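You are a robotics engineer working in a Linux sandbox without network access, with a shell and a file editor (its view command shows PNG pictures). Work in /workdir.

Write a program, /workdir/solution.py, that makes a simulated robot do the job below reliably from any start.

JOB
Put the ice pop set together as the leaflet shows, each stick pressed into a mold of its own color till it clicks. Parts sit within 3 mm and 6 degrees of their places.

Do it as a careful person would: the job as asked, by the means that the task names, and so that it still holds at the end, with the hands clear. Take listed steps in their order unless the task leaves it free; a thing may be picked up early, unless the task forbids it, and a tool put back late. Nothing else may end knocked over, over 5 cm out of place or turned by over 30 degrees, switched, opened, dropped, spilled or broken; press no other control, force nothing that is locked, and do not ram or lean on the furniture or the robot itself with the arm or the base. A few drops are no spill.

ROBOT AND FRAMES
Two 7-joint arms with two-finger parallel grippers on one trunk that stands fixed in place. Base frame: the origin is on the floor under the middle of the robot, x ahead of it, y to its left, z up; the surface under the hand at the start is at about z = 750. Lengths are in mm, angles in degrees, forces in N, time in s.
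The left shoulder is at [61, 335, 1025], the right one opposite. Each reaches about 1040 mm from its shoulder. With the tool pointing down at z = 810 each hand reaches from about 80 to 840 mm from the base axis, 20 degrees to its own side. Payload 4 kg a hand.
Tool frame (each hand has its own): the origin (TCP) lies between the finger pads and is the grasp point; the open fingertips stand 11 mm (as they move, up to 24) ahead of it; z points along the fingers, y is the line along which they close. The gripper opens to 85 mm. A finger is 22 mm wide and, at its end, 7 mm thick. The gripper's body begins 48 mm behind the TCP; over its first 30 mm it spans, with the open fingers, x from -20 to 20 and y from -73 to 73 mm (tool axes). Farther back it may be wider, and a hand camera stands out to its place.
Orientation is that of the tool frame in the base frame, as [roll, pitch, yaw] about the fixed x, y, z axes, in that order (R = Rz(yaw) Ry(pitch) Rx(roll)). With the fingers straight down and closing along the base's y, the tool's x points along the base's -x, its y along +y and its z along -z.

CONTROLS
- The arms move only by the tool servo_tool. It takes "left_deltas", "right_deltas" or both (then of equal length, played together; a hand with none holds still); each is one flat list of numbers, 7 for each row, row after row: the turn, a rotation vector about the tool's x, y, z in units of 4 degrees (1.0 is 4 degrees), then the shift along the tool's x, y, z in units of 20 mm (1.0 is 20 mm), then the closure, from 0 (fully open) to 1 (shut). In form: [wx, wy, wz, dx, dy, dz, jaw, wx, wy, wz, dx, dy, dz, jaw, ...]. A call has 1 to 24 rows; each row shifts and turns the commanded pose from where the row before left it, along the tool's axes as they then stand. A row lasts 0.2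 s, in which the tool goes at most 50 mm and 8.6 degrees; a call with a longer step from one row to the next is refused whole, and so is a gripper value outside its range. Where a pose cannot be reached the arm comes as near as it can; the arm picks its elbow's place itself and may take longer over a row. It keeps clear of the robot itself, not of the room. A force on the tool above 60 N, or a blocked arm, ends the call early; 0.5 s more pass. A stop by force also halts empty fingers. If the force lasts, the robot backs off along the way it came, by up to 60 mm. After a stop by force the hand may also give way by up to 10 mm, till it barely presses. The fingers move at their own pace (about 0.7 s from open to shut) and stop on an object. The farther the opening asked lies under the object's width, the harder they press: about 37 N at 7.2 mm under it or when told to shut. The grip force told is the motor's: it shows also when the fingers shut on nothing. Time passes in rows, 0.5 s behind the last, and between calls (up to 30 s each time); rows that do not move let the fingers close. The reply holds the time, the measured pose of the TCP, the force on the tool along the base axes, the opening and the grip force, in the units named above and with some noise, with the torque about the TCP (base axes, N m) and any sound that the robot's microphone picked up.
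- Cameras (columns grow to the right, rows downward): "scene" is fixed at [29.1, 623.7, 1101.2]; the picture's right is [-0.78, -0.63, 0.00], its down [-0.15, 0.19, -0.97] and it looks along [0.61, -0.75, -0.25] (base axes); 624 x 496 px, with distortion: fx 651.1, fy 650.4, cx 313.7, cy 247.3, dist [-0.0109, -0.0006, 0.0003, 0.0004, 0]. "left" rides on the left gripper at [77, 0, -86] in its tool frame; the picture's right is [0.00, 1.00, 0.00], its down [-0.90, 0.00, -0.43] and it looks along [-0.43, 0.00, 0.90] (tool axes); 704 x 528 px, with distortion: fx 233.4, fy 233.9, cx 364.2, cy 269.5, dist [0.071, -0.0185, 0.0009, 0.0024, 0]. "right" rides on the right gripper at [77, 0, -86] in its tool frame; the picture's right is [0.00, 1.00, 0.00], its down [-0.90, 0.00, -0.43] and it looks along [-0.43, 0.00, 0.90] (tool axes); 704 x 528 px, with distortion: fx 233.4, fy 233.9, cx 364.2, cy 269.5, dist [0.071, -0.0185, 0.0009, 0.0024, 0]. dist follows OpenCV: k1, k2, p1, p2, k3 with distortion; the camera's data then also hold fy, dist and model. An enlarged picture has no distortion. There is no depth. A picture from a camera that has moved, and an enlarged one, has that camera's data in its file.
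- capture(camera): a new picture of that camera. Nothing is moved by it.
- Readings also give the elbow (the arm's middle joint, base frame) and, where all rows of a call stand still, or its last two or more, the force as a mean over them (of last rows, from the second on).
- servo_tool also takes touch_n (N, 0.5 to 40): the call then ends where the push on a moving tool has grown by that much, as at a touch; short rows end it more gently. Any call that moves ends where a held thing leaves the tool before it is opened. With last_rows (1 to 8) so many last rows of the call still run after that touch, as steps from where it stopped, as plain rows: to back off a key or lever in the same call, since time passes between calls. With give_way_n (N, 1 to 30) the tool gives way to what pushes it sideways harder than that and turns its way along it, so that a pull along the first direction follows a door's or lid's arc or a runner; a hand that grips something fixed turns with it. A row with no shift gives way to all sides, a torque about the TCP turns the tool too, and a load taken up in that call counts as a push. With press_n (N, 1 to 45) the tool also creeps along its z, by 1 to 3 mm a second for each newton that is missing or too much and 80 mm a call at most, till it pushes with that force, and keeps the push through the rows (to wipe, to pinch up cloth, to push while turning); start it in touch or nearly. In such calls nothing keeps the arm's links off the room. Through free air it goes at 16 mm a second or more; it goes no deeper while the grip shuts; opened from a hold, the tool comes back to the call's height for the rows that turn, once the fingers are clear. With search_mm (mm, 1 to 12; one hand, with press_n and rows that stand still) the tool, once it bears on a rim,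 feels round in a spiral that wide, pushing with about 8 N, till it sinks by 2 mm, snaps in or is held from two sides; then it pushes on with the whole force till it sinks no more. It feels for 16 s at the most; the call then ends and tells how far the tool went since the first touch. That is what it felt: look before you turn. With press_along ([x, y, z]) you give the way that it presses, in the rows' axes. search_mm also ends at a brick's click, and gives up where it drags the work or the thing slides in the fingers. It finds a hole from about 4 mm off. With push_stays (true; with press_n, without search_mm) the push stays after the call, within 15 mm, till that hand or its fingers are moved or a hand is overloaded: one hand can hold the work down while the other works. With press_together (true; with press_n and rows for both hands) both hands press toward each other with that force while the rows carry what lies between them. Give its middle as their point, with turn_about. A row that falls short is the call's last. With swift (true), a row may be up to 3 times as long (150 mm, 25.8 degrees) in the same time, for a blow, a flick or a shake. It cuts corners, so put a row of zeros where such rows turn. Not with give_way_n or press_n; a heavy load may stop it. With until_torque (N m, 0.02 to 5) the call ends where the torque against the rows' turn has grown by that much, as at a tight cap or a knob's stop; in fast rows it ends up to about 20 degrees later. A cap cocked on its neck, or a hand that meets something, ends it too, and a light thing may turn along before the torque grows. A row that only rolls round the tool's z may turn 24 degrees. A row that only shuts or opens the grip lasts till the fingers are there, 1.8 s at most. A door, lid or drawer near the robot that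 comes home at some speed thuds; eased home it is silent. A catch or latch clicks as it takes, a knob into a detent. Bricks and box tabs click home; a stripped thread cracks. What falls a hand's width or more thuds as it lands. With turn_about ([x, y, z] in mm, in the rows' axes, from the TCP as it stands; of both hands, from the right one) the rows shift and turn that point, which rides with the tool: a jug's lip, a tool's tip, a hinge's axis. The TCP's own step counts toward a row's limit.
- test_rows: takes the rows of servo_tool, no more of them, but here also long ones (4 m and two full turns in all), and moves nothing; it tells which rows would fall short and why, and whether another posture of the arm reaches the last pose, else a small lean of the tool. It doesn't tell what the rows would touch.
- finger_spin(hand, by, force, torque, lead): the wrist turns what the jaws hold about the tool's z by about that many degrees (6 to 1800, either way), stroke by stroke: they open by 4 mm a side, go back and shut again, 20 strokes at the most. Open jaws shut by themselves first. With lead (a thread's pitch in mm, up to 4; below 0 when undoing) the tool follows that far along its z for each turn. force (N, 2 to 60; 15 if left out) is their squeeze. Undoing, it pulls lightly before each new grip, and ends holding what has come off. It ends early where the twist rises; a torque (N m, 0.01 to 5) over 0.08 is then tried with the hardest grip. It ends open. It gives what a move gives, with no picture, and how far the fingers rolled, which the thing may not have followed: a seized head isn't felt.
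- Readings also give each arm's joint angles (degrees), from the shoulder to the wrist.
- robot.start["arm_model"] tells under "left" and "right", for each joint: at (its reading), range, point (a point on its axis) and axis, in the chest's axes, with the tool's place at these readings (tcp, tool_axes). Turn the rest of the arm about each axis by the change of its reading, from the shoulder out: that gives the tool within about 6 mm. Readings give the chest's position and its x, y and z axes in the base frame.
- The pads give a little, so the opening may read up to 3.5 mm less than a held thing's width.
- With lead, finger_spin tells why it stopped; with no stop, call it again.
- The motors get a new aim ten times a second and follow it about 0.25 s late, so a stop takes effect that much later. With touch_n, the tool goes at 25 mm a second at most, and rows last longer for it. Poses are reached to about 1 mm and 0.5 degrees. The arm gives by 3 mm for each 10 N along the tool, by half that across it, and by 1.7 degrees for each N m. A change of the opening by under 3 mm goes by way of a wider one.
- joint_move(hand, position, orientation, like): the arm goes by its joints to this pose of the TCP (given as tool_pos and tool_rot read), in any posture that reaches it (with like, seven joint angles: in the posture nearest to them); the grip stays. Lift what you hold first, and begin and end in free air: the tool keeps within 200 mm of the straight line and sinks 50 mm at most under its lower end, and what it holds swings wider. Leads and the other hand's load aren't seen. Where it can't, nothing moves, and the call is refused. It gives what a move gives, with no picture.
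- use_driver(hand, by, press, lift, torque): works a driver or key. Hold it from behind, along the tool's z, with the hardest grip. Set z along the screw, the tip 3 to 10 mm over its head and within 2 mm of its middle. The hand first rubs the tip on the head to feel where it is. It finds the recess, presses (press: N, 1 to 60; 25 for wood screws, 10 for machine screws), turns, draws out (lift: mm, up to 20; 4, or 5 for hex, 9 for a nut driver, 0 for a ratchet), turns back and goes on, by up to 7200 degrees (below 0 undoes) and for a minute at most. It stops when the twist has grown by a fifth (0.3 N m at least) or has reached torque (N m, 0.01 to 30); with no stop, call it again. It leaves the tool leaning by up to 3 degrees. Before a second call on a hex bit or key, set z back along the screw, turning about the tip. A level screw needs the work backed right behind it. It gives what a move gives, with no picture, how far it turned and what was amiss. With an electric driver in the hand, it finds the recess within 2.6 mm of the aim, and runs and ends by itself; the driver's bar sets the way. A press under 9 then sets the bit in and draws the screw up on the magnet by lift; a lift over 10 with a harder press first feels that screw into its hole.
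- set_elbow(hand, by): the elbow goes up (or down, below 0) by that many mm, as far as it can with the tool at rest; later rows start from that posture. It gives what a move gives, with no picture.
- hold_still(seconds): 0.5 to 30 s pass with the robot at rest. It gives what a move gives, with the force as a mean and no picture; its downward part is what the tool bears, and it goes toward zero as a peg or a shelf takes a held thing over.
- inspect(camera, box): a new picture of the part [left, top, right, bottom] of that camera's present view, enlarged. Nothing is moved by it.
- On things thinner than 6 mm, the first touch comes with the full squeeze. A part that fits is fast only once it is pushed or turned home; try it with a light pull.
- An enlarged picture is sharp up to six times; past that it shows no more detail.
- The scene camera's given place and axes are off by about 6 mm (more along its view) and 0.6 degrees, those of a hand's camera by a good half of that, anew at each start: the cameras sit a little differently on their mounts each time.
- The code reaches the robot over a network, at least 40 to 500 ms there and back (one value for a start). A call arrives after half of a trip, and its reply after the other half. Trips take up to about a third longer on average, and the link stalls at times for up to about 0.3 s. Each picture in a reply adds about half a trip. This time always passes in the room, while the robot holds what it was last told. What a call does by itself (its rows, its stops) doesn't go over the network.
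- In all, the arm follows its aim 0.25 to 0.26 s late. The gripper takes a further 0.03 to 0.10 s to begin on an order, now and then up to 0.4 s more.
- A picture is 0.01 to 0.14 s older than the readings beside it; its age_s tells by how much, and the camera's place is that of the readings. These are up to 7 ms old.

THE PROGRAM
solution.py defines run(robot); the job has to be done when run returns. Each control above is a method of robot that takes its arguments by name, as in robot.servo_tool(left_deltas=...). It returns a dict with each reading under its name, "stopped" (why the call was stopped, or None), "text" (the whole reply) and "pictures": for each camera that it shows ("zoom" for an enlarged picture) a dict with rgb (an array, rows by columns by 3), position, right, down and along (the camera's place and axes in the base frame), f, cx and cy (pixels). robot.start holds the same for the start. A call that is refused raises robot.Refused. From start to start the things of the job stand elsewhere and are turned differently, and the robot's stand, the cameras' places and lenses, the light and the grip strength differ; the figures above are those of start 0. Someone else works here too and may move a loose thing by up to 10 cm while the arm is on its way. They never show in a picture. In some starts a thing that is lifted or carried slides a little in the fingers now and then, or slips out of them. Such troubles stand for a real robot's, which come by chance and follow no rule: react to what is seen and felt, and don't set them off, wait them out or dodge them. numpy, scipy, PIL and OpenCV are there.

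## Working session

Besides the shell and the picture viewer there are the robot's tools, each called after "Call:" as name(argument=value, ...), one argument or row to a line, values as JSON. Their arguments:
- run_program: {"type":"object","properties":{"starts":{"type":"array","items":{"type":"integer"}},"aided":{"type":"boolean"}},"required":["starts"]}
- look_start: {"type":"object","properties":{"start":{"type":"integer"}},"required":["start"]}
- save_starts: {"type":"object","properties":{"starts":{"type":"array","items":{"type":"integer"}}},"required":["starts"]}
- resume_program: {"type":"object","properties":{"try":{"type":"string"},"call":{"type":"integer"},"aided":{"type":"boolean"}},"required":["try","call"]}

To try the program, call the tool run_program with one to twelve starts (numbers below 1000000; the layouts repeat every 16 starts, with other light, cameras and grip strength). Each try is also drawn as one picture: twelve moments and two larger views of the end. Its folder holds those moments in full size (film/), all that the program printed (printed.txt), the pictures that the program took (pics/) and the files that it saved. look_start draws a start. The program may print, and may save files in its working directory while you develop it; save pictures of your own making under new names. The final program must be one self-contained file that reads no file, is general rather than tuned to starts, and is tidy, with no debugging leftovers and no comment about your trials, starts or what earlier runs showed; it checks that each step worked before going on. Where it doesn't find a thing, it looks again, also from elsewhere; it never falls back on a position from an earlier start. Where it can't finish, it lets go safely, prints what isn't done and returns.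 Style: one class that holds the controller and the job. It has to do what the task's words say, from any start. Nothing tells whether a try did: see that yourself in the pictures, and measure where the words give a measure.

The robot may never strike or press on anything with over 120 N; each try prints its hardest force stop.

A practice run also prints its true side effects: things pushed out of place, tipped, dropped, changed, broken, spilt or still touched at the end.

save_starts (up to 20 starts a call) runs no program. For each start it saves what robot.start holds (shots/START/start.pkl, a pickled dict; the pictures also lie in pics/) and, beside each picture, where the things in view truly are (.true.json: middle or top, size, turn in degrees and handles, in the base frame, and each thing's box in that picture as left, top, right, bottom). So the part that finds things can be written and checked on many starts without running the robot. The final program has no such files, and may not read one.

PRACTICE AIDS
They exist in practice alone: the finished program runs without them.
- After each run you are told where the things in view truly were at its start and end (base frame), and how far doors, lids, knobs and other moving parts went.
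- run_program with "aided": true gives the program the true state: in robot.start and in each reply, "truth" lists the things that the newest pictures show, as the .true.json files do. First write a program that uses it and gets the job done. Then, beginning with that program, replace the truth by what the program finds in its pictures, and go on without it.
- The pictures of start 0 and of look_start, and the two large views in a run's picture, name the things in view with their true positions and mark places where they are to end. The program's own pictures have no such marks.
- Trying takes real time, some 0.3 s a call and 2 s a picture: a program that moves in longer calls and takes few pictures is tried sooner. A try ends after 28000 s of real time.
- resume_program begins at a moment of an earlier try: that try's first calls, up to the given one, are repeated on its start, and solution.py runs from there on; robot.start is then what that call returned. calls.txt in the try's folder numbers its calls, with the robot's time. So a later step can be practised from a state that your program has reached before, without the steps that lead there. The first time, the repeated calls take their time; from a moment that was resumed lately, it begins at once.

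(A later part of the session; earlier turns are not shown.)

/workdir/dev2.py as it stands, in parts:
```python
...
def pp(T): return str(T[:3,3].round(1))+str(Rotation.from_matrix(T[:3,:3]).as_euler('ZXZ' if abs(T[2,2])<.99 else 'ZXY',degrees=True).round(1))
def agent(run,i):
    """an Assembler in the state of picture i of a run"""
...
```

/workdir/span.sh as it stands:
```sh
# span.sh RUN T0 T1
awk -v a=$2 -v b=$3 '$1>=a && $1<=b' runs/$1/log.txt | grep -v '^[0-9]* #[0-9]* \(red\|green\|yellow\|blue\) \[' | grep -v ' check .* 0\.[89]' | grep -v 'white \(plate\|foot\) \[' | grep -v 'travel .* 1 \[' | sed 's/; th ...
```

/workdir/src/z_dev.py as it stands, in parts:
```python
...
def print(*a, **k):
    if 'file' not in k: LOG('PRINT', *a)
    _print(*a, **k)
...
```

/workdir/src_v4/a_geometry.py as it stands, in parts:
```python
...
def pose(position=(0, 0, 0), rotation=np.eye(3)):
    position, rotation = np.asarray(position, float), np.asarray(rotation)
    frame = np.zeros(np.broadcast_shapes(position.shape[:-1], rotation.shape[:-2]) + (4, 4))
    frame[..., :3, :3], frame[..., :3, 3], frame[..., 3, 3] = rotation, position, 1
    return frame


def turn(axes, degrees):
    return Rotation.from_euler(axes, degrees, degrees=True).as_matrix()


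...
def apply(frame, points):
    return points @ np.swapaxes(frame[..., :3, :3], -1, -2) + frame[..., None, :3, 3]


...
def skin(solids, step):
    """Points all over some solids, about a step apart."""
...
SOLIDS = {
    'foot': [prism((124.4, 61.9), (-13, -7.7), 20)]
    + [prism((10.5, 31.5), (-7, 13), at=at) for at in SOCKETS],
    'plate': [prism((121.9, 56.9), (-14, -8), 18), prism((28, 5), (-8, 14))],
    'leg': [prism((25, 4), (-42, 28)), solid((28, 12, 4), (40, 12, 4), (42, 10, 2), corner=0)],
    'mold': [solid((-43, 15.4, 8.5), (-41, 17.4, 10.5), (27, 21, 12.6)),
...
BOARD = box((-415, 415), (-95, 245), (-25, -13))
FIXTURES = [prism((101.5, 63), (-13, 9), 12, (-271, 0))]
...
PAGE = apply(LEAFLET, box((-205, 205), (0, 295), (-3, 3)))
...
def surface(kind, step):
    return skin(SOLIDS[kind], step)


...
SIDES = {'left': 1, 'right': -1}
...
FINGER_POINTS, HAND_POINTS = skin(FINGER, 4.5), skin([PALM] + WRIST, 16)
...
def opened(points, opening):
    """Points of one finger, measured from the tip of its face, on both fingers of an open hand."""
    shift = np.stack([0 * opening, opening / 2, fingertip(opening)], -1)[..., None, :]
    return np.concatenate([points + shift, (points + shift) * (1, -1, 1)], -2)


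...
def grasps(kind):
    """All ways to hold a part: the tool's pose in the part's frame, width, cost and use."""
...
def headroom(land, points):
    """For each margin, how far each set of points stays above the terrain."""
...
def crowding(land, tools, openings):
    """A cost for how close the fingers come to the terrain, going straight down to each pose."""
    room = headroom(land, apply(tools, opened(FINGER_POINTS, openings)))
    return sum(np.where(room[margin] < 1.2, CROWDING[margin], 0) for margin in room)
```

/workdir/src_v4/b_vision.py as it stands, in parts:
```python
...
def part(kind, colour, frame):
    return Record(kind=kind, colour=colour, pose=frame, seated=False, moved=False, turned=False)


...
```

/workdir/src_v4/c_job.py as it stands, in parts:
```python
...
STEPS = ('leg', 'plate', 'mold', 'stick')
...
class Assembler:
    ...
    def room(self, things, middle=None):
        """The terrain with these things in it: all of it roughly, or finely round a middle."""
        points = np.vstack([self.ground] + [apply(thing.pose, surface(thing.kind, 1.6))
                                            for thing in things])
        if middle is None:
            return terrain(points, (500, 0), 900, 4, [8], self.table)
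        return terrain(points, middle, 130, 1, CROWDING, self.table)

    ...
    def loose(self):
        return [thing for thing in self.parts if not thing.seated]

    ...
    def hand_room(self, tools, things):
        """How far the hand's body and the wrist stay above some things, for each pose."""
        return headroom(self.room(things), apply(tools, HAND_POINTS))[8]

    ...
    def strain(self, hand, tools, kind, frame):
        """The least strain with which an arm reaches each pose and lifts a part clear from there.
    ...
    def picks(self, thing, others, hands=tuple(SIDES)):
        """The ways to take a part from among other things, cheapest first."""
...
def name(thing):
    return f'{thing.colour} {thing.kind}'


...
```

```bash
cd /workdir && sh span.sh 016_start36 1260 1346 | cut -c1-220 | tail -50; echo ...; sh span.sh 016_start36 1650 1730 | cut -c1-220 | tail -40; cat t6.py; cat dev2.py
```

```text
1266 #134 PLAN yellow stick [ 398.2 -130.   767.1] right 22.0 36.0 2.3 [-0.  -1.  -0.3] [620.2 -70.4 857.7] True 1265.9
1272 #135 before grasp 0.96 [-0.  -0.   0.   0.6 -0.  -0.1] err [0.5 0.5 0.1] tilt 104/104
1276 #135 down -0.0 [-0.2 -0.2  0.2 -0.9 -0.7 -0.5]
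1277 #135 width 22.0 22.0
1281 #135 travel right 2 [  6.  31.  -6.  89. -19.  80. 136.] [ 90.  54.  68. 124. -22. -27. 143.] 4.2
1286 #135   > joint_move ['heard: thud', 'stopped (right hand): the held thing left the tool']
1288 #135 PRINT the yellow stick slipped out; looking again
1345 #147 found yellow stick 0.96 err [ 0.4  0.  -0.3] tilt 94/95
1345 #147 survey []
1345 #147 PLAN yellow stick [ 711.1 -455.6  779.4] right 22.0 36.0 5.8 [-0.  -1.   0.3] [ 398.7 -370.   767.1] False 1344.8
...
1652 #172 press 1.6 [-0.9 -0.4  1.6] [0.3, 0.0, 12.0] True
1656 #174 placed 0.82 [ 0.3  0.1  1.8  1.1 -0.1  0.2] err [ 0.2  0.8 -0.7] tilt 0/0
1718 #186 check yellow mold True 0.76 err [-1.   1.1  0.5] tilt 1/0
1718 #186 survey []
1729 #186 PRINT Not done: yellow stick
1729 #186 END wall 3122 cpu 426 MB 272
# offline: plan the rest of a job from the state at a picture:  t6.py RUN INDEX
from dev2 import *
def play(a,quiet=False):
    out=[]
    for i in range(30):
        t=time.time();p=a.next_plan()
        if not p: break
        T=p.thing.pose@p.grasp;U=p.target@p.grasp
        if not quiet: print(p.thing.colour,p.thing.kind,p.thing.pose[:3,3].round(),p.hand,p.width,p.opening-p.width,'cost',round(p.cost,1),'tilt',np.degrees(np.arccos([-T[2,2],-U[2,2]])).round(),p.target[:3,3].round(),'' if p.place else 'STAGE',round(time.time()-t,1))
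        a.parked={h for h in SIDES if h!=p.hand}
        p.thing.pose=a.seat(p.place) if p.place else p.target;p.thing.moved=True
        if p.place: a.settle(p.thing,p.place)
    print('left:',[(x.colour,x.kind) for x in a.places if not x.thing])
if __name__=='__main__':
    a=agent(sys.argv[1],int(sys.argv[2]))
    if a.missing():
        S=shots(sys.argv[1]);i=int(sys.argv[2]);a.update([view(p) for p in S[i-11:i+1]])
    play(a)
import pickle,sys,time,glob
exec(''.join(open(f'/workdir/src/{n}.py').read() for n in ('a_geometry','b_vision','c_job')))
np.set_printoptions(suppress=True,linewidth=200,precision=1)
ERR=lambda t:''
def shots(run,maps=False):
    out=[]
    with open(f'/workdir/runs/{run}/shots.bin','rb') as f:
        while True:
            try: out.append(pickle.load(f))
            except EOFError: return out
def rgb(p): return cv2.imdecode(p['png'],1)
def rehand(p):
    H=p['hands']
    if len(H[8])==3: return H
    A,B=PALM.reshape(-1,3),H[17].reshape(-1,3).astype(float);R=Rotation.align_vectors(B-B.mean(0),A-A.mean(0))[0].as_matrix();T=pose(B.mean(0)-R@A.mean(0),R)
    o=norm(H[9].mean((0,1))-H[10].mean((0,1)))-7
    return hand_solids(p['tool'],np.float64(p['opening']))[:-len(WRIST)]+hand_solids(T,np.float64(o))
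def view(p,mount=None):
    p['hands']=rehand(p)
    im=rgb(p);return Record(hand=p['hand'],tool=p['tool'],hands=p['hands'] if 'hands' in p else hand_solids(p['tool'],np.float64(p['opening']))[:-len(WRIST)],pose=p['tool']@(p['mount'] if mount is None else mount),f=p['f'],centre=np.array([p['cx'],p['cy']]),maps=colour_maps(im),rgb=im,truth=p['truth'])
def things(p):
    o=[]
    for k,c,T,s in p['parts']: o.append(part(k,c,T));o[-1].seated=s
    return o
def draw(v,things,cov=None):
    im=v.rgb.copy()
    for t in things:
        p,_=outline(v,t);u,_=project(v,p)
        for a in u:
            if abs(a).max()<3000: cv2.circle(im,tuple((a*16).astype(int)),14,(255,0,255),-1,cv2.LINE_AA,4)
    c=np.zeros((528,704,3),'u1');c[:min(528,im.shape[0]),:min(704,im.shape[1])]=im[:528,:704];return c
def show(ims,cols=3,sc=.7,name='v/m.png'):
    ims=list(ims);cols=min(cols,len(ims));ims+=[ims[0]*0]*(-len(ims)%cols)
    M=np.vstack([np.hstack(ims[i:i+cols]) for i in range(0,len(ims),cols)]);cv2.imwrite('/workdir/'+name,cv2.resize(M,None,fx=sc,fy=sc,interpolation=cv2.INTER_AREA)[...,::-1])
def pp(T): return str(T[:3,3].round(1))+str(Rotation.from_matrix(T[:3,:3]).as_euler('ZXZ' if abs(T[2,2])<.99 else 'ZXY',degrees=True).round(1))
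def agent(run,i):
    """an Assembler in the state of picture i of a run"""
    global read_panel
    p=shots(run)[i];start=int(run.split('start')[1].split('_')[0])
    r=pickle.load(open(f'/workdir/shots/{start if glob.glob(f"/workdir/shots/{start}") else start%16}/start.pkl','rb'))
    a=Assembler(Record(start=r,Refused=KeyError));a.reading=dict(r)
    for h in SIDES:
        a.reading[f'{h}_joint angles']=p['joints'][h];T=forward(a.arms[h],p['joints'][h][None])[0][0]
        a.reading[f'{h}_tool_pos']=T[:3,3];a.reading[f'{h}_tool_rot']=Rotation.from_matrix(T[:3,:3]).as_euler('xyz',degrees=True)
    a.parts=things(p)
    if a.parts:
        a.lay_out(part('foot','white',p['board']));keep=read_panel
        a.look_from=lambda *x:None;read_panel=lambda *x:['red','green','yellow','red','green','yellow'];a.read_leaflet();read_panel=keep;del a.look_from
        for pl in a.places:
            for t in a.parts[1:]:
                if t.seated and not pl.thing and pl.base.thing and t.kind==pl.kind and norm(a.seat(pl)[:3,3]-t.pose[:3,3])<8: pl.thing=t
    return a
def detail(v,cov,t,reach=1.5):
    """picture and colour map with the edge points: green fits, red does not"""
    p,_,o=edges(v,t,cov,reach);u,_=project(v,p);out=[]
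    for im in (v.rgb.copy(),np.dstack([v.maps[t.colour]]*3)):
        im=im.copy();im[...,2]=np.where(cov>=HAND,im[...,2]//2+100,im[...,2])
        for a,b in zip(u,o): cv2.circle(im,tuple((a*16).astype(int)),28,(0,255,0) if abs(b)<1.5 else (255,0,0),-1,cv2.LINE_AA,4)
        c=np.zeros((528,704,3),'u1');c[:min(528,im.shape[0]),:min(704,im.shape[1])]=im[:528,:704];out.append(c)
    return out
if __name__=='__main__':
    S=shots(sys.argv[1]);show([draw(view(S[int(i)]),things(S[int(i)])) for i in sys.argv[2:]])
```

View /workdir/runs/016_start36/film.png

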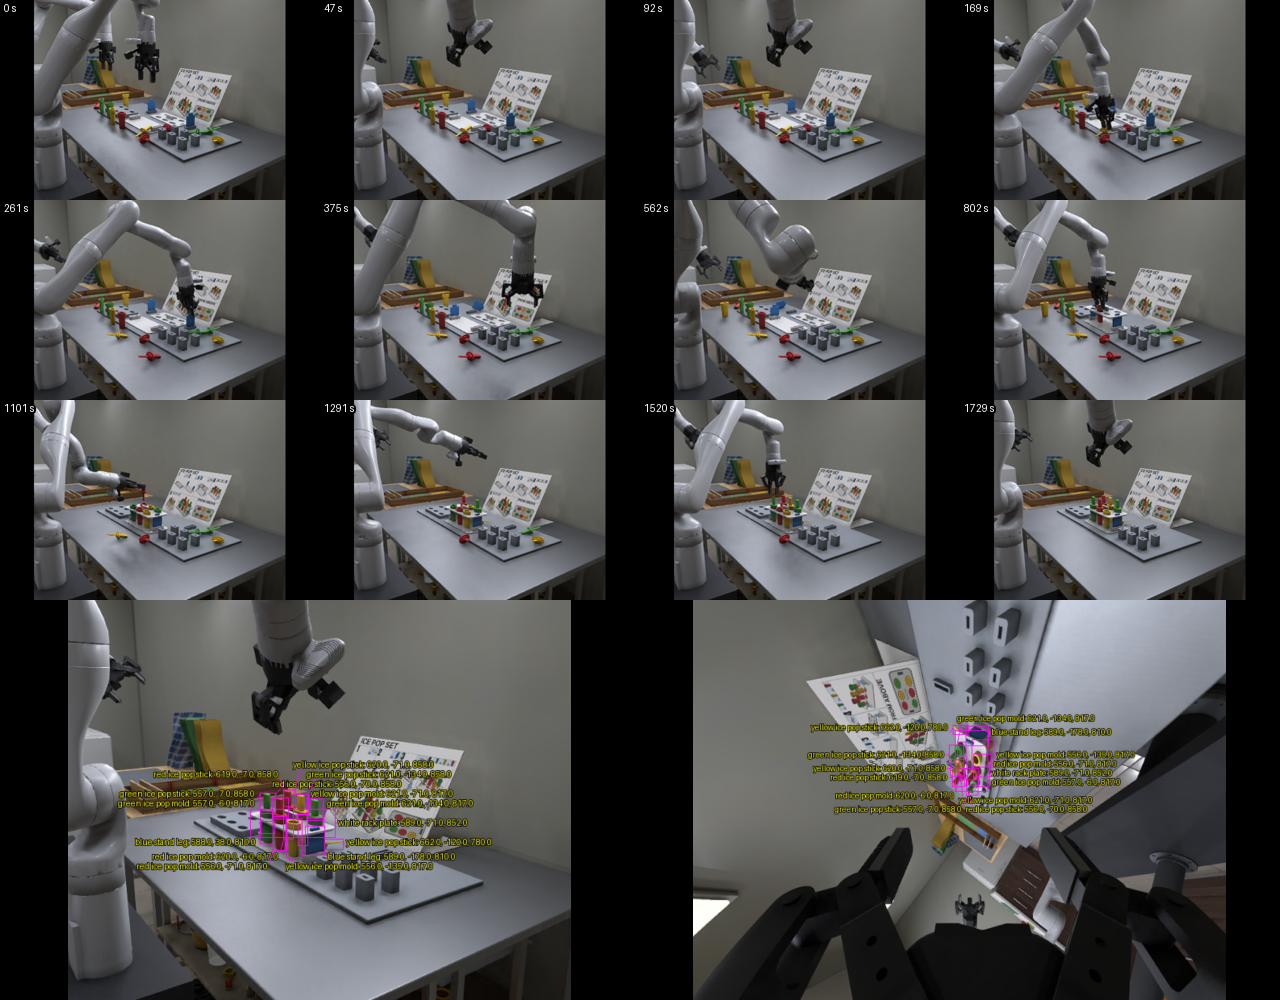

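```bash
cd /workdir && cat > t18.py <<'EOF'
from dev2 import *
run,i=sys.argv[1],int(sys.argv[2])
a=agent(run,i)
for thing in a.loose():
    print(name(thing),pp(thing.pose))
    others=a.others(thing)
    grasp,width,cost,fitting=grasps(thing.kind);tools=thing.pose@grasp
    keep=np.flatnonzero(tools[:,2,2]<-.45);print('down',len(keep))
    keep=keep[a.hand_room(tools[keep],others+[thing])>3];print('hand room',len(keep))
    near=a.room(others,thing.pose[:3,3])
    k2=keep[np.isfinite(crowding(near,tools[keep],width[keep]))];print('fingers',len(k2))
    for k in keep[:: max(1,len(keep)//25)]: print(width[k],tools[k,:3,2].round(2),tools[k,:3,1].round(2),tools[k,:3,3], headroom(near,apply(tools[k],opened(FINGER_POINTS,width[k]+7)))[1].round(1),[a.strain(h,tools[k:k+1],thing.kind,thing.pose).round(1) for h in SIDES])
    print(len(a.picks(thing,others)))
EOF
python3 t18.py 016_start36 185; python3 dev2.py 016_start36 174 175 176 177 178 179 180 181 182 183 184 185
```

```text
yellow stick [ 661.4 -120.   779.7][-110.6   94.4   15.1]
down 304
hand room 37
fingers 33
12.2 [-0.3 -0.2 -0.9] [-0.4 -0.9  0.3] [ 696.5 -126.9  804.4] 13.2 [array([inf]), array([inf])]
12.2 [-0.3 -0.2 -0.9] [-0.4 -0.9  0.3] [ 695.7 -127.4  801.6] 10.4 [array([inf]), array([inf])]
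12.2 [-0.3 -0.2 -0.9] [-0.4 -0.9  0.3] [ 694.7 -128.1  797.8] 6.6 [array([inf]), array([inf])]
12.2 [-0.3 -0.2 -0.9] [-0.4 -0.9  0.3] [ 693.4 -128.9  793. ] 1.8 [array([inf]), array([inf])]
12.2 [-0.3 -0.2 -0.9] [-0.4 -0.9  0.3] [ 691.9 -125.1  804.1] 12.8 [array([inf]), array([inf])]
12.2 [-0.3 -0.2 -0.9] [-0.4 -0.9  0.3] [ 691.1 -125.6  801.2] 10.0 [array([inf]), array([inf])]
12.2 [-0.3 -0.2 -0.9] [-0.4 -0.9  0.3] [ 690.  -126.3  797.4] 7.3 [array([inf]), array([inf])]
12.2 [-0.3 -0.2 -0.9] [-0.4 -0.9  0.3] [ 688.7 -127.2  792.7] 1.4 [array([inf]), array([inf])]
12.2 [-0.3 -0.2 -0.9] [-0.4 -0.9  0.3] [ 687.2 -123.4  803.7] 12.4 [array([inf]), array([inf])]
12.2 [-0.5 -0.1 -0.9] [ 0.4  0.9 -0.3] [ 703.2 -129.3  805.2] 13.3 [array([inf]), array([inf])]
12.2 [-0.5 -0.1 -0.9] [-0.4 -0.9  0.3] [ 703.2 -129.3  805.2] 13.3 [array([inf]), array([inf])]
12.2 [-0.5 -0.1 -0.9] [ 0.4  0.9 -0.3] [ 701.8 -129.5  802.6] 10.6 [array([inf]), array([inf])]
12.2 [-0.5 -0.1 -0.9] [-0.4 -0.9  0.3] [ 701.8 -129.5  802.6] 10.6 [array([inf]), array([inf])]
12.2 [-0.5 -0.1 -0.9] [ 0.4  0.9 -0.3] [ 700.3 -129.7  800. ] 8.7 [array([inf]), array([inf])]
12.2 [-0.5 -0.1 -0.9] [-0.4 -0.9  0.3] [ 700.3 -129.7  800. ] 9.8 [array([inf]), array([inf])]
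12.2 [-0.5 -0.1 -0.9] [ 0.4  0.9 -0.3] [ 698.4 -129.9  796.5] 4.5 [array([inf]), array([inf])]
12.2 [-0.5 -0.1 -0.9] [-0.4 -0.9  0.3] [ 698.4 -129.9  796.5] 4.5 [array([inf]), array([inf])]
12.2 [-0.5 -0.1 -0.9] [ 0.4  0.9 -0.3] [ 695.9 -130.2  792.2] 0.2 [array([inf]), array([inf])]
12.2 [-0.5 -0.1 -0.9] [-0.4 -0.9  0.3] [ 695.9 -130.2  792.2] 0.2 [array([inf]), array([inf])]
12.2 [-0.5 -0.1 -0.9] [ 0.4  0.9 -0.3] [ 698.5 -127.6  804.9] 12.9 [array([inf]), array([inf])]
12.2 [-0.5 -0.1 -0.9] [-0.4 -0.9  0.3] [ 698.5 -127.6  804.9] 12.9 [array([inf]), array([inf])]
12.2 [-0.5 -0.1 -0.9] [ 0.4  0.9 -0.3] [ 697.1 -127.8  802.2] 10.2 [array([inf]), array([inf])]
12.2 [-0.5 -0.1 -0.9] [-0.4 -0.9  0.3] [ 697.1 -127.8  802.2] 10.2 [array([inf]), array([inf])]
12.2 [-0.5 -0.1 -0.9] [ 0.4  0.9 -0.3] [ 695.6 -127.9  799.6] 7.6 [array([inf]), array([inf])]
12.2 [-0.5 -0.1 -0.9] [-0.4 -0.9  0.3] [ 695.6 -127.9  799.6] 7.6 [array([inf]), array([inf])]
12.2 [-0.5 -0.1 -0.9] [ 0.4  0.9 -0.3] [ 693.7 -128.2  796.1] 4.1 [array([inf]), array([inf])]
12.2 [-0.5 -0.1 -0.9] [-0.4 -0.9  0.3] [ 693.7 -128.2  796.1] 4.1 [array([inf]), array([inf])]
12.2 [-0.5 -0.1 -0.9] [ 0.4  0.9 -0.3] [ 691.3 -128.5  791.8] -0.2 [array([inf]), array([inf])]
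12.2 [-0.5 -0.1 -0.9] [-0.4 -0.9  0.3] [ 691.3 -128.5  791.8] -0.2 [array([inf]), array([inf])]
12.2 [-0.5 -0.1 -0.9] [ 0.4  0.9 -0.3] [ 693.9 -125.8  804.5] 12.5 [array([inf]), array([inf])]
12.2 [-0.5 -0.1 -0.9] [-0.4 -0.9  0.3] [ 693.9 -125.8  804.5] 12.5 [array([inf]), array([inf])]
12.2 [-0.5 -0.1 -0.9] [ 0.4  0.9 -0.3] [ 692.4 -126.   801.9] 9.9 [array([inf]), array([inf])]
12.2 [-0.5 -0.1 -0.9] [-0.4 -0.9  0.3] [ 692.4 -126.   801.9] 9.9 [array([inf]), array([inf])]
12.2 [-0.5 -0.1 -0.9] [ 0.4  0.9 -0.3] [ 691.  -126.2  799.2] 7.2 [array([inf]), array([inf])]
12.2 [-0.5 -0.1 -0.9] [-0.4 -0.9  0.3] [ 691.  -126.2  799.2] 7.2 [array([inf]), array([inf])]
12.2 [-0.5 -0.1 -0.9] [ 0.4  0.9 -0.3] [ 689.  -126.4  795.7] 3.8 [array([inf]), array([inf])]
12.2 [-0.5 -0.1 -0.9] [-0.4 -0.9  0.3] [ 689.  -126.4  795.7] 3.8 [array([inf]), array([inf])]
0
```

View /workdir/v/m.png

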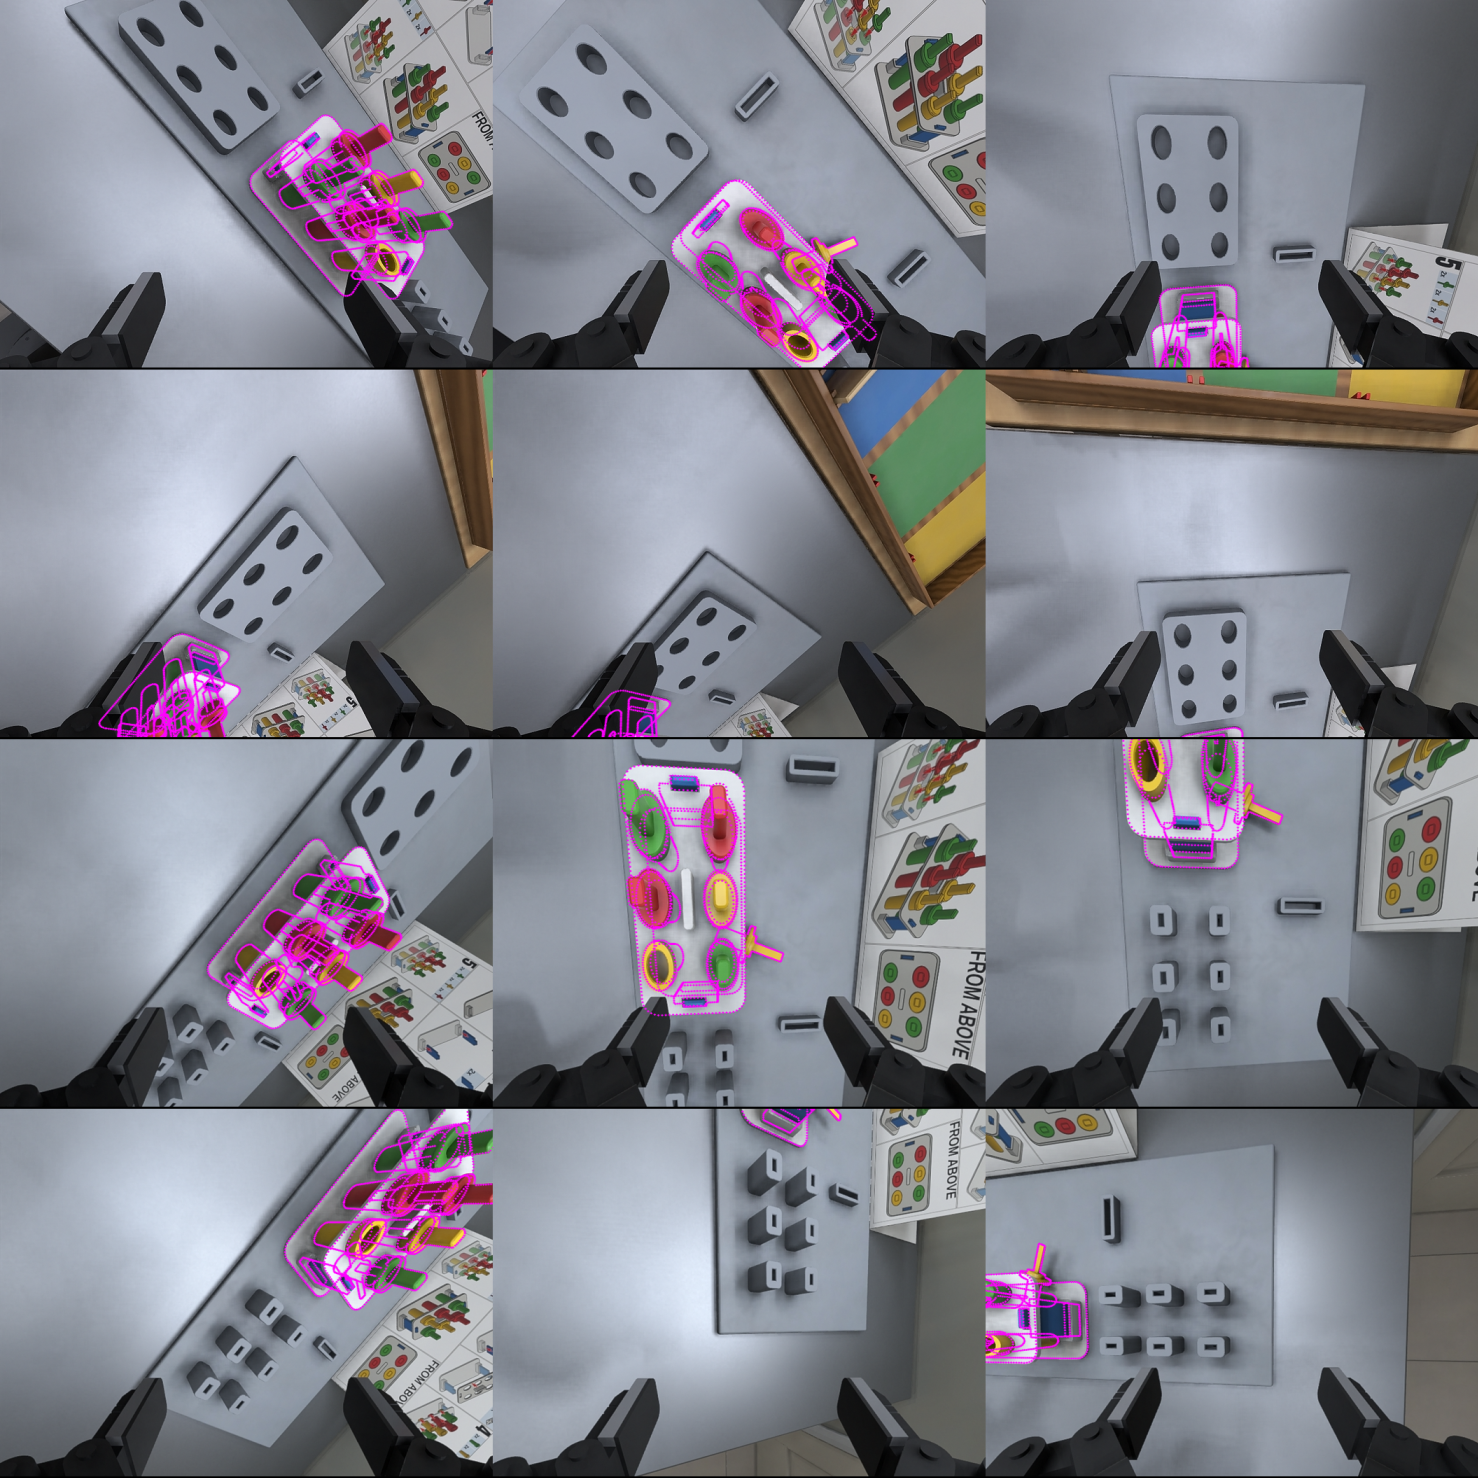

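```bash
cd /workdir && cat > t19.py <<'EOF'
# map of resting poses without a pick:  t19.py RUN IDX KIND N
from dev2 import *
from multiprocessing import Pool
run,i,kind,N=sys.argv[1],int(sys.argv[2]),sys.argv[3],int(sys.argv[4])
a=agent(run,i)
keep={'stick':STEPS,'mold':STEPS[:3],'leg':STEPS[:1]}[kind]
a.parts=[t for t in a.parts if t.seated and (t.kind=='foot' or t.kind in keep)]
if kind=='leg': a.parts=a.parts[:2]+[part('plate','white',a.board@pose((0,160,1)))]
solid_pts=KDTree(np.vstack([apply(a.board,skin(FIXTURES+[PAGE],2))]+[apply(t.pose,surface(t.kind,1.6)) for t in a.parts]))
def one(seed):
    r=np.random.default_rng(seed)
    while True:
        x,y=r.uniform(-430,430),r.uniform(-260,240)
        tilt={'stick':104,'mold':86,'leg':90}[kind]*r.choice([-1,1])
        R=turn('z',r.uniform(0,360))@turn('x',tilt);P=surface(kind,3)@R.T
        onb=(abs(P[:,0]+x)<415)&(P[:,1]+y>-95)
        if onb.any() and not onb.all() and onb.mean()<.9: continue
        z=(-13 if onb.any() else -25)-P[:,2].min()
        T=a.board@pose((x,y,z),R)
        if solid_pts.query(apply(T,surface(kind,3)))[0].min()<1.3: continue
        if abs(x+271)<101 and abs(y)<63 or abs(x)<124 and abs(y)<62: continue
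        break
    t=part(kind,'red',T);a.parts.append(t);p=a.picks(t,a.others(t));a.parts.pop()
    return x,y,(p[0].cost if p else np.inf),T
if __name__=='__main__':
    grasps(kind)
    with Pool(4) as P: out=P.map(one,range(N))
    im=np.full((600,1000,3),255,'u1')
    def px(p): return np.c_[500+p[:,0],300-p[:,1]].astype('i4')
    for b in [BOARD]+FIXTURES+SOLIDS['foot']: cv2.polylines(im,[cv2.convexHull(px(b.reshape(-1,3)))],True,(120,120,120))
    for x,y,c,T in out:
        L=apply(inv(a.board)@T,np.array([(0,0,-45.),(0,0,45)]));u=px(L)
        col=(0,0,255) if np.isinf(c) else (0,150,255) if c>15 else (200,230,200)
        cv2.line(im,tuple(map(int,u[0])),tuple(map(int,u[1])),col,1);cv2.circle(im,tuple(map(int,u[1])),3,col,-1)
    cv2.imwrite(f'v/map_{kind}.png',im)
    c=np.array([o[2] for o in out]);print(kind,'none',np.isinf(c).mean(),'dear',((c>15)&np.isfinite(c)).mean())
    pickle.dump([o[3] for o in out if o[2]>15],open(f'v/hard_{kind}.pkl','wb'))
EOF
nproc; for k in stick mold leg; do time OMP_NUM_THREADS=1 OPENBLAS_NUM_THREADS=1 python3 t19.py 016_start36 185 $k 600; done; python3 -c "
import cv2,numpy as np
cv2.imwrite('v/m.png',np.vstack([cv2.imread(f'v/map_{k}.png') for k in ('stick','mold','leg')]))"
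```

```text
2
stick none 0.011666666666666667 dear 0.0033333333333333335
mold none 0.04833333333333333 dear 0.0016666666666666668
Still running in the background as job /tmp/bash_jobs.1000/9e393bc44adf (pid 6701).
real	4m48.898s
user	7m34.017s
sys	0m44.645s

real	4m38.861s
user	7m40.209s
sys	0m33.399s
```

View /workdir/v/m.png

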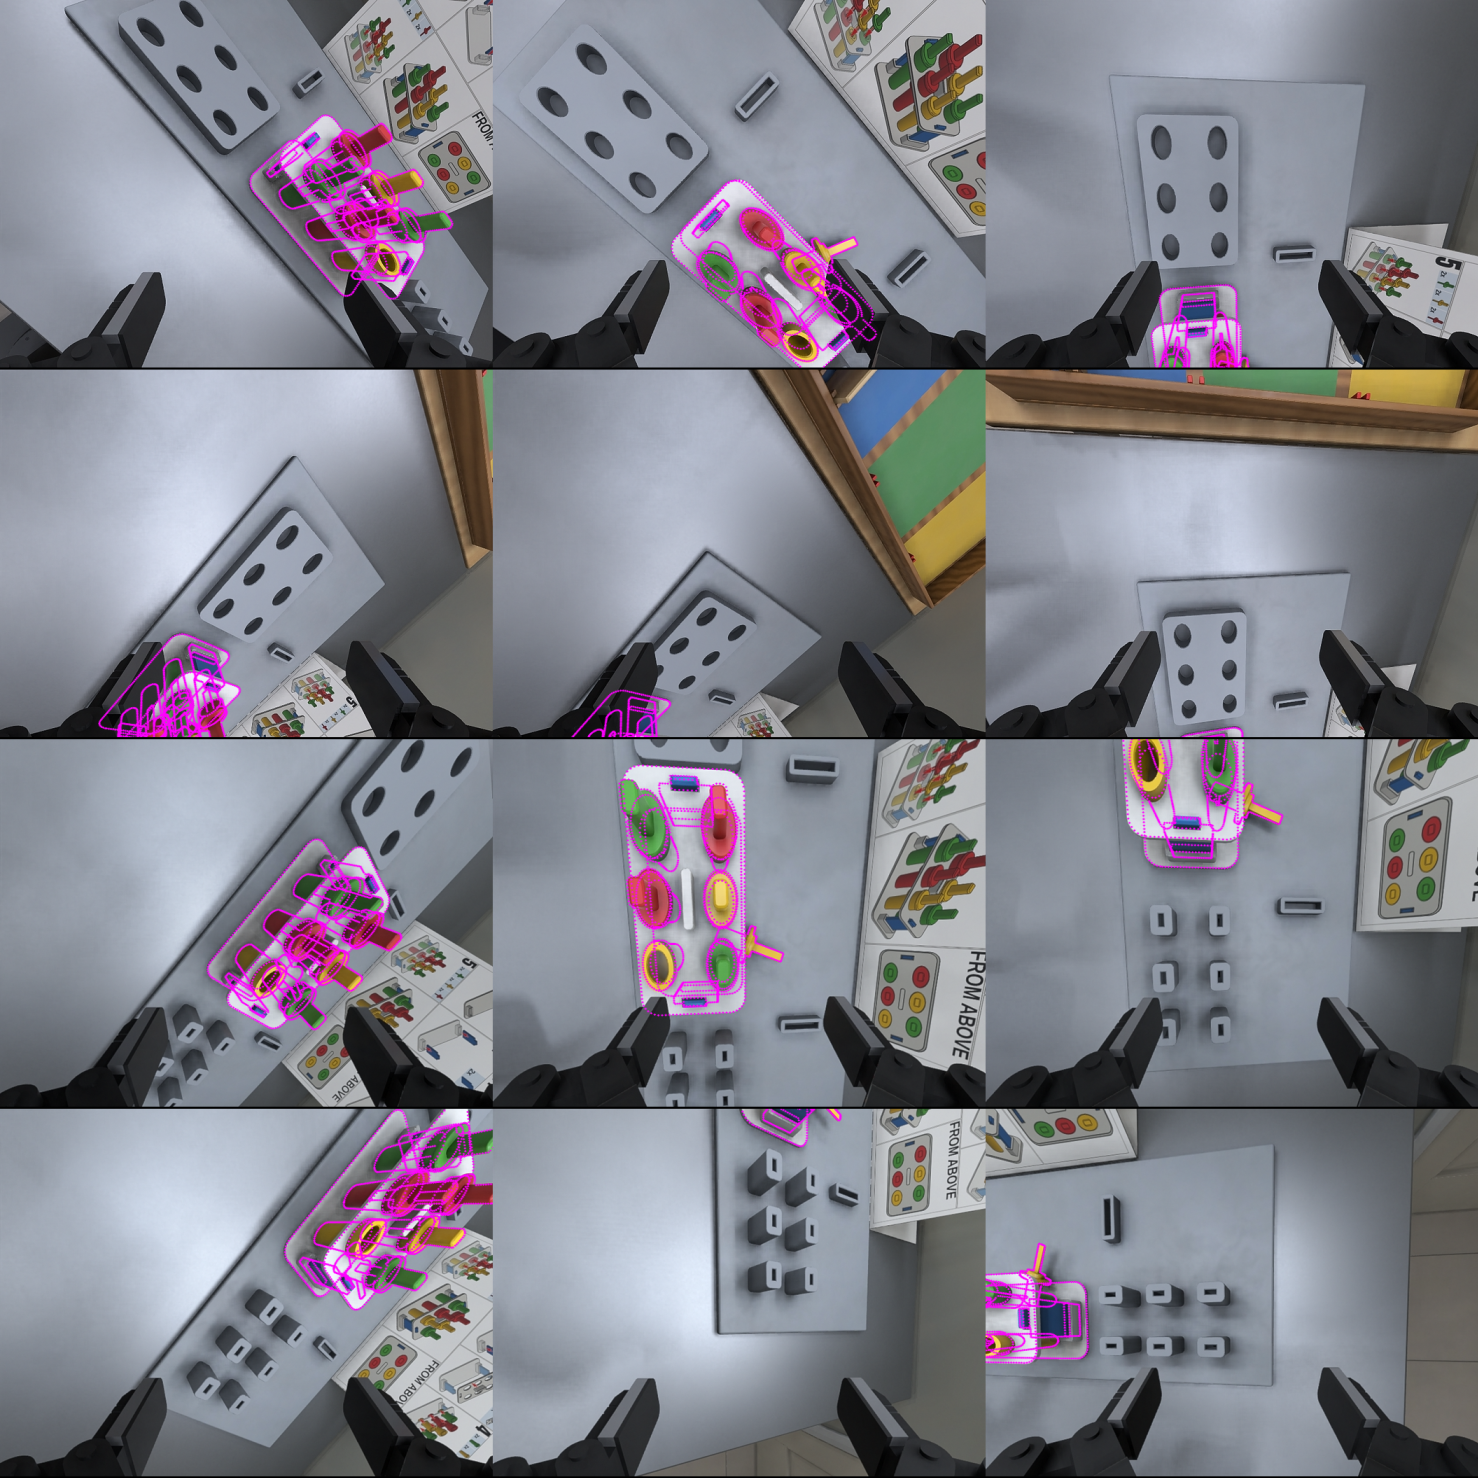

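```bash
cat /tmp/bash_jobs.1000/9e393bc44adf/stdout
```

```text
2
stick none 0.011666666666666667 dear 0.0033333333333333335
mold none 0.04833333333333333 dear 0.0016666666666666668
leg none 0.0 dear 0.0
```

View /workdir/v/m.png

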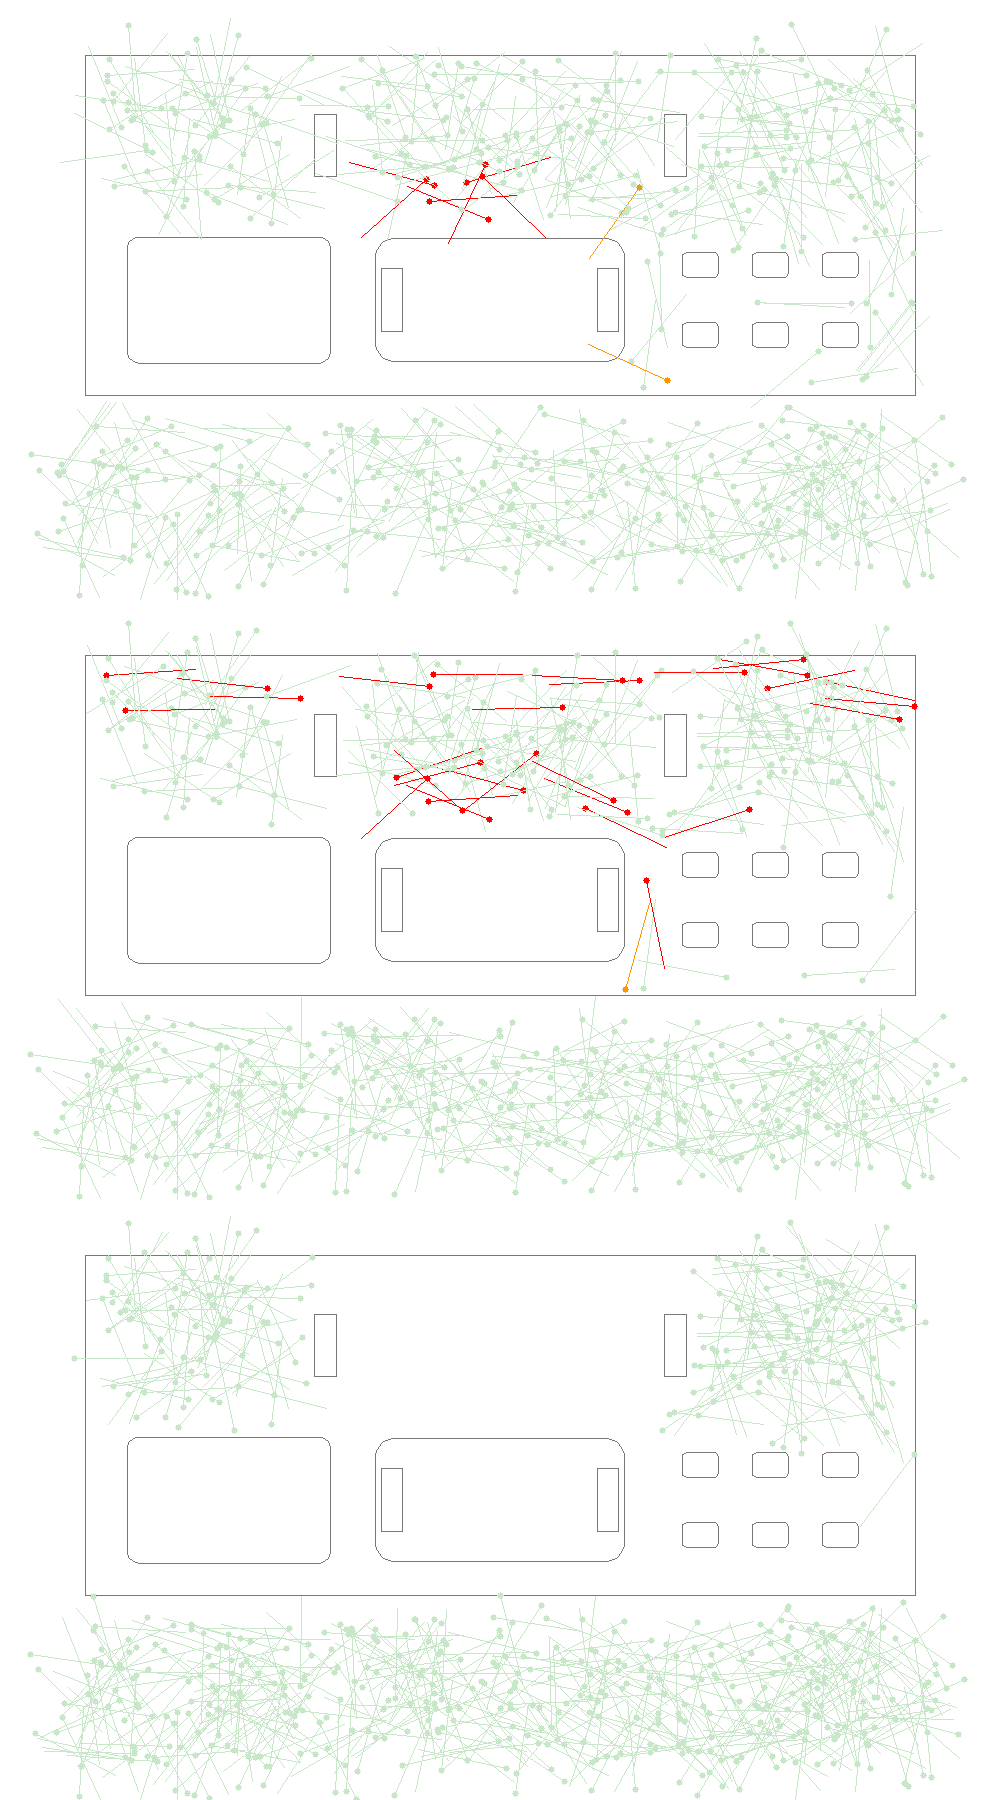

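```bash
cd /workdir && cat t16.py t17.py; python3 t17.py 015_start31; grep -E 'in hand|placed|PLAN|press|search|base' runs/015_start31/log.txt | grep -A6 'stick.*True' | cut -c1-170 | tail -50
```

```text
from t10 import *
def with_flat(G):
    def f(th,si,tool):
        k=dev2.HELD_FLAT;dev2.HELD_FLAT=G;r=find_held(th,si,tool);dev2.HELD_FLAT=k;return r
    return f
RUNS=[f'013_start{k}' for k in (16,17,18,23,24,25,27,29)]+[f'015_start{k}' for k in (19,20,21,22,26,28,31,32,33)]
bench(RUNS,['stick'],{'tight':find_held,'loose':with_flat((4,4,4,2,.5,2)),'looser':with_flat((8,4,8,2,.5,2))})
import re
from t7 import *
wrap=lambda a:(a+90)%180-90
R={'mold':[],'stick':[]}
for run in sys.argv[1:]:
    S=shots(run);plan=None
    for l in open(f'runs/{run}/log.txt'):
        w=l.split();n=int(w[1][1:])
        if w[2]=='PLAN': plan=l;kind=w[4]
        if plan and kind in R and 'True' in plan and w[2]=='placed':
            tgt=np.array(re.findall(r'\[([^\]]*)\]',plan)[2].split(),float)
            TR=[t for p in S[n-2:n] for t in p['truth'] if kind in t['name'] and norm(np.subtract(t['centre'],tgt)[:2])<15]
            PL=[t for p in S[n-2:n] for t in p['truth'] if 'plate' in t['name']]
            if not TR or not PL: continue
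            d=np.array(re.findall(r'\[([^\]]*)\]',l)[0].split(),float)
            R[kind].append((wrap(TR[-1]['yaw']-PL[0]['yaw']),d[2],float(w[3])))
for k,r in R.items():
    r=np.array(r);e=r[:,1]-r[:,0];print(k,len(r),'true rms',r[:,0].std().round(2),'err mean/rms/max',e.mean().round(2),e.std().round(2),abs(e).max().round(1))
    print('  big:',[tuple(x.round(1).tolist()) for x in r if max(abs(x[0]),abs(x[1]))>2.9])
mold 6 true rms 1.07 err mean/rms/max -0.57 1.35 3.5
  big: []
stick 5 true rms 2.8 err mean/rms/max -0.52 1.26 1.9
  big: [(7.0, 5.7, 0.8)]
472 #73 PLAN yellow stick [398.4 -60.8 766.9] right 22.0 36.0 2.0 [-0.  -1.  -0.3] [619.8  29.7 857.6] True 472.2
571 #86 PLAN yellow stick [810.  164.7 779.4] left 22.0 36.0 2.6 [ 0.   1.  -0.3] [619.9  29.7 857.6] True 571.2
604 #89 in hand 0.83 [ 0.3 -0.4 -0.2 -0.2  0.3  0.3] err [-0.   0.8  0.5] tilt 1/1
604 #89 base 0.61 [-0.   0.  -0.   0.1  0.3  0. ] err [-0.2  0.7 -0.4] tilt 1/0
612 #89 press 0.1 [ 0.9 -0.5  0.1] [-1.1, 0.4, 15.0] True
616 #91 placed 0.92 [-0.1  0.1  1.8  0.8  0.3  0.9] err [-0.5 -0.2  0.6] tilt 1/1
616 #91 PLAN red stick [ 664.2 -285.2  779.2] right 22.0 36.0 3.4 [ 0.   1.  -0.3] [619.7  93.7 857.7] True 616.3
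708 #104 PLAN green stick [ 372.5 -218.8  766.6] left 22.0 36.0 5.7 [ 0.   1.  -0.3] [620.5 -34.4 857.3] True 708.1
755 #107 in hand 0.83 [ 0.2 -0.8 -0.   0.2  0.3  0.6] err [0.1 0.9 0.3] tilt 1/1
755 #107 base 0.84 [-0.  -0.  -0.1 -0.5  0.3  0. ] err [ 1.2  0.2 -0.6] tilt 1/0
762 #107 press 0.4 [ 0.2 -0.7  0.4] [-0.8, 0.2, 13.3] True
767 #109 placed 0.91 [-0.4 -0.4 -1.9  0.9 -0.1  0.9] err [ 0.6 -0.8  0.3] tilt 0/1
767 #109 PLAN red stick [765.1  25.8 779. ] right 22.0 36.0 4.1 [-0. -1. -0.] [758.1   0.8 778.9] False 766.9
834 #112 in hand 0.97 [-0.  -1.3 -0.4 -0.1  0.   0.3] err [-0.6 -0.3 -1.1] tilt 103/102
842 #112 PLAN red stick [758.1   0.8 778.9] right 22.0 36.0 1.4 [-0.  -1.  -0.3] [620.2  93.6 857.6] True 841.5
865 #115 in hand 0.88 [-0.2  0.6 -0.7 -0.4 -0.2  0.7] err [ 1.1 -0.4  0.5] tilt 0/0
865 #115 base 0.91 [-0.   0.   0.1  0.9  0.1  0. ] err [ 0.8 -0.2 -0.4] tilt 1/0
872 #115 press 0.3 [0.8 1.  0.3] [-1.6, -1.2, 15.6] True
877 #117 placed 0.93 [ 0.1 -0.4 -0.8  0.4  0.3  1.6] err [ 0.  -0.9  1.2] tilt 1/2
877 #117 PLAN green stick [ 472.6 -353.4  767.6] right 22.0 36.0 6.1 [0. 1. 0.] [556.2  93.5 856.9] True 877.0
913 #120 in hand 0.61 [-0.2  1.2  0.8 -1.6 -0.4  0.2] err [-0.2 -0.   0.9] tilt 1/0
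913 #120 base 0.85 [-0.  -0.   0.   0.7  0.5 -0. ] err [ 0.2 -1.2 -1.1] tilt 1/0
920 #120 press 0.9 [-0.5  1.1  0.9] [-3.2, -0.1, 12.1] True
926 #122 placed 0.8 [-0.3  0.2  5.7 -0.4  1.6  0.5] err [ 1.3 -0.9 -0.6] tilt 1/0
926 #122 PLAN red stick [ 738.  -281.6  778.8] right 22.0 36.0 4.0 [-0.  -0.9  0.5] [ 729.3 -269.3  778.9] False 925.7
958 #125 in hand 0.95 [-0.3 -0.   0.2 -0.4 -0.2  0.4] err [-0.5 -1.1 -1. ] tilt 104/104
965 #125 PLAN red stick [ 729.3 -269.3  778.9] right 22.0 36.0 3.0 [-0. -1. -0.] [556.4  29.5 856.7] True 965.0
1037 #138 PLAN red stick [773.3   9.9 779.1] left 22.0 36.0 3.8 [-0. -1. -0.] [556.2  29.8 857.1] True 1037.2
1071 #141 in hand 0.87 [ 0.4  0.1  0.2 -1.4  0.2  0.7] err [ 0.2  0.3 -0.1] tilt 1/1
1071 #141 base 0.84 [-0.  -0.   0.1 -0.1 -0.5  0. ] err [-0.7 -1.1 -0.9] tilt 1/0
1078 #141 press 1.1 [-0.1  0.6  1.1] [-0.1, -0.1, 2.6] True
1082 #143 placed 0.9 [ 0.6  0.2 -0.4 -0.4 -0.3  2. ] err [-0.  -0.5  1. ] tilt 0/0
1082 #143 PLAN yellow stick [ 667.5 -442.4  767.4] right 22.0 36.0 5.9 [0.  1.  0.3] [ 399.9 -390.8  766.9] False 1082.3
```

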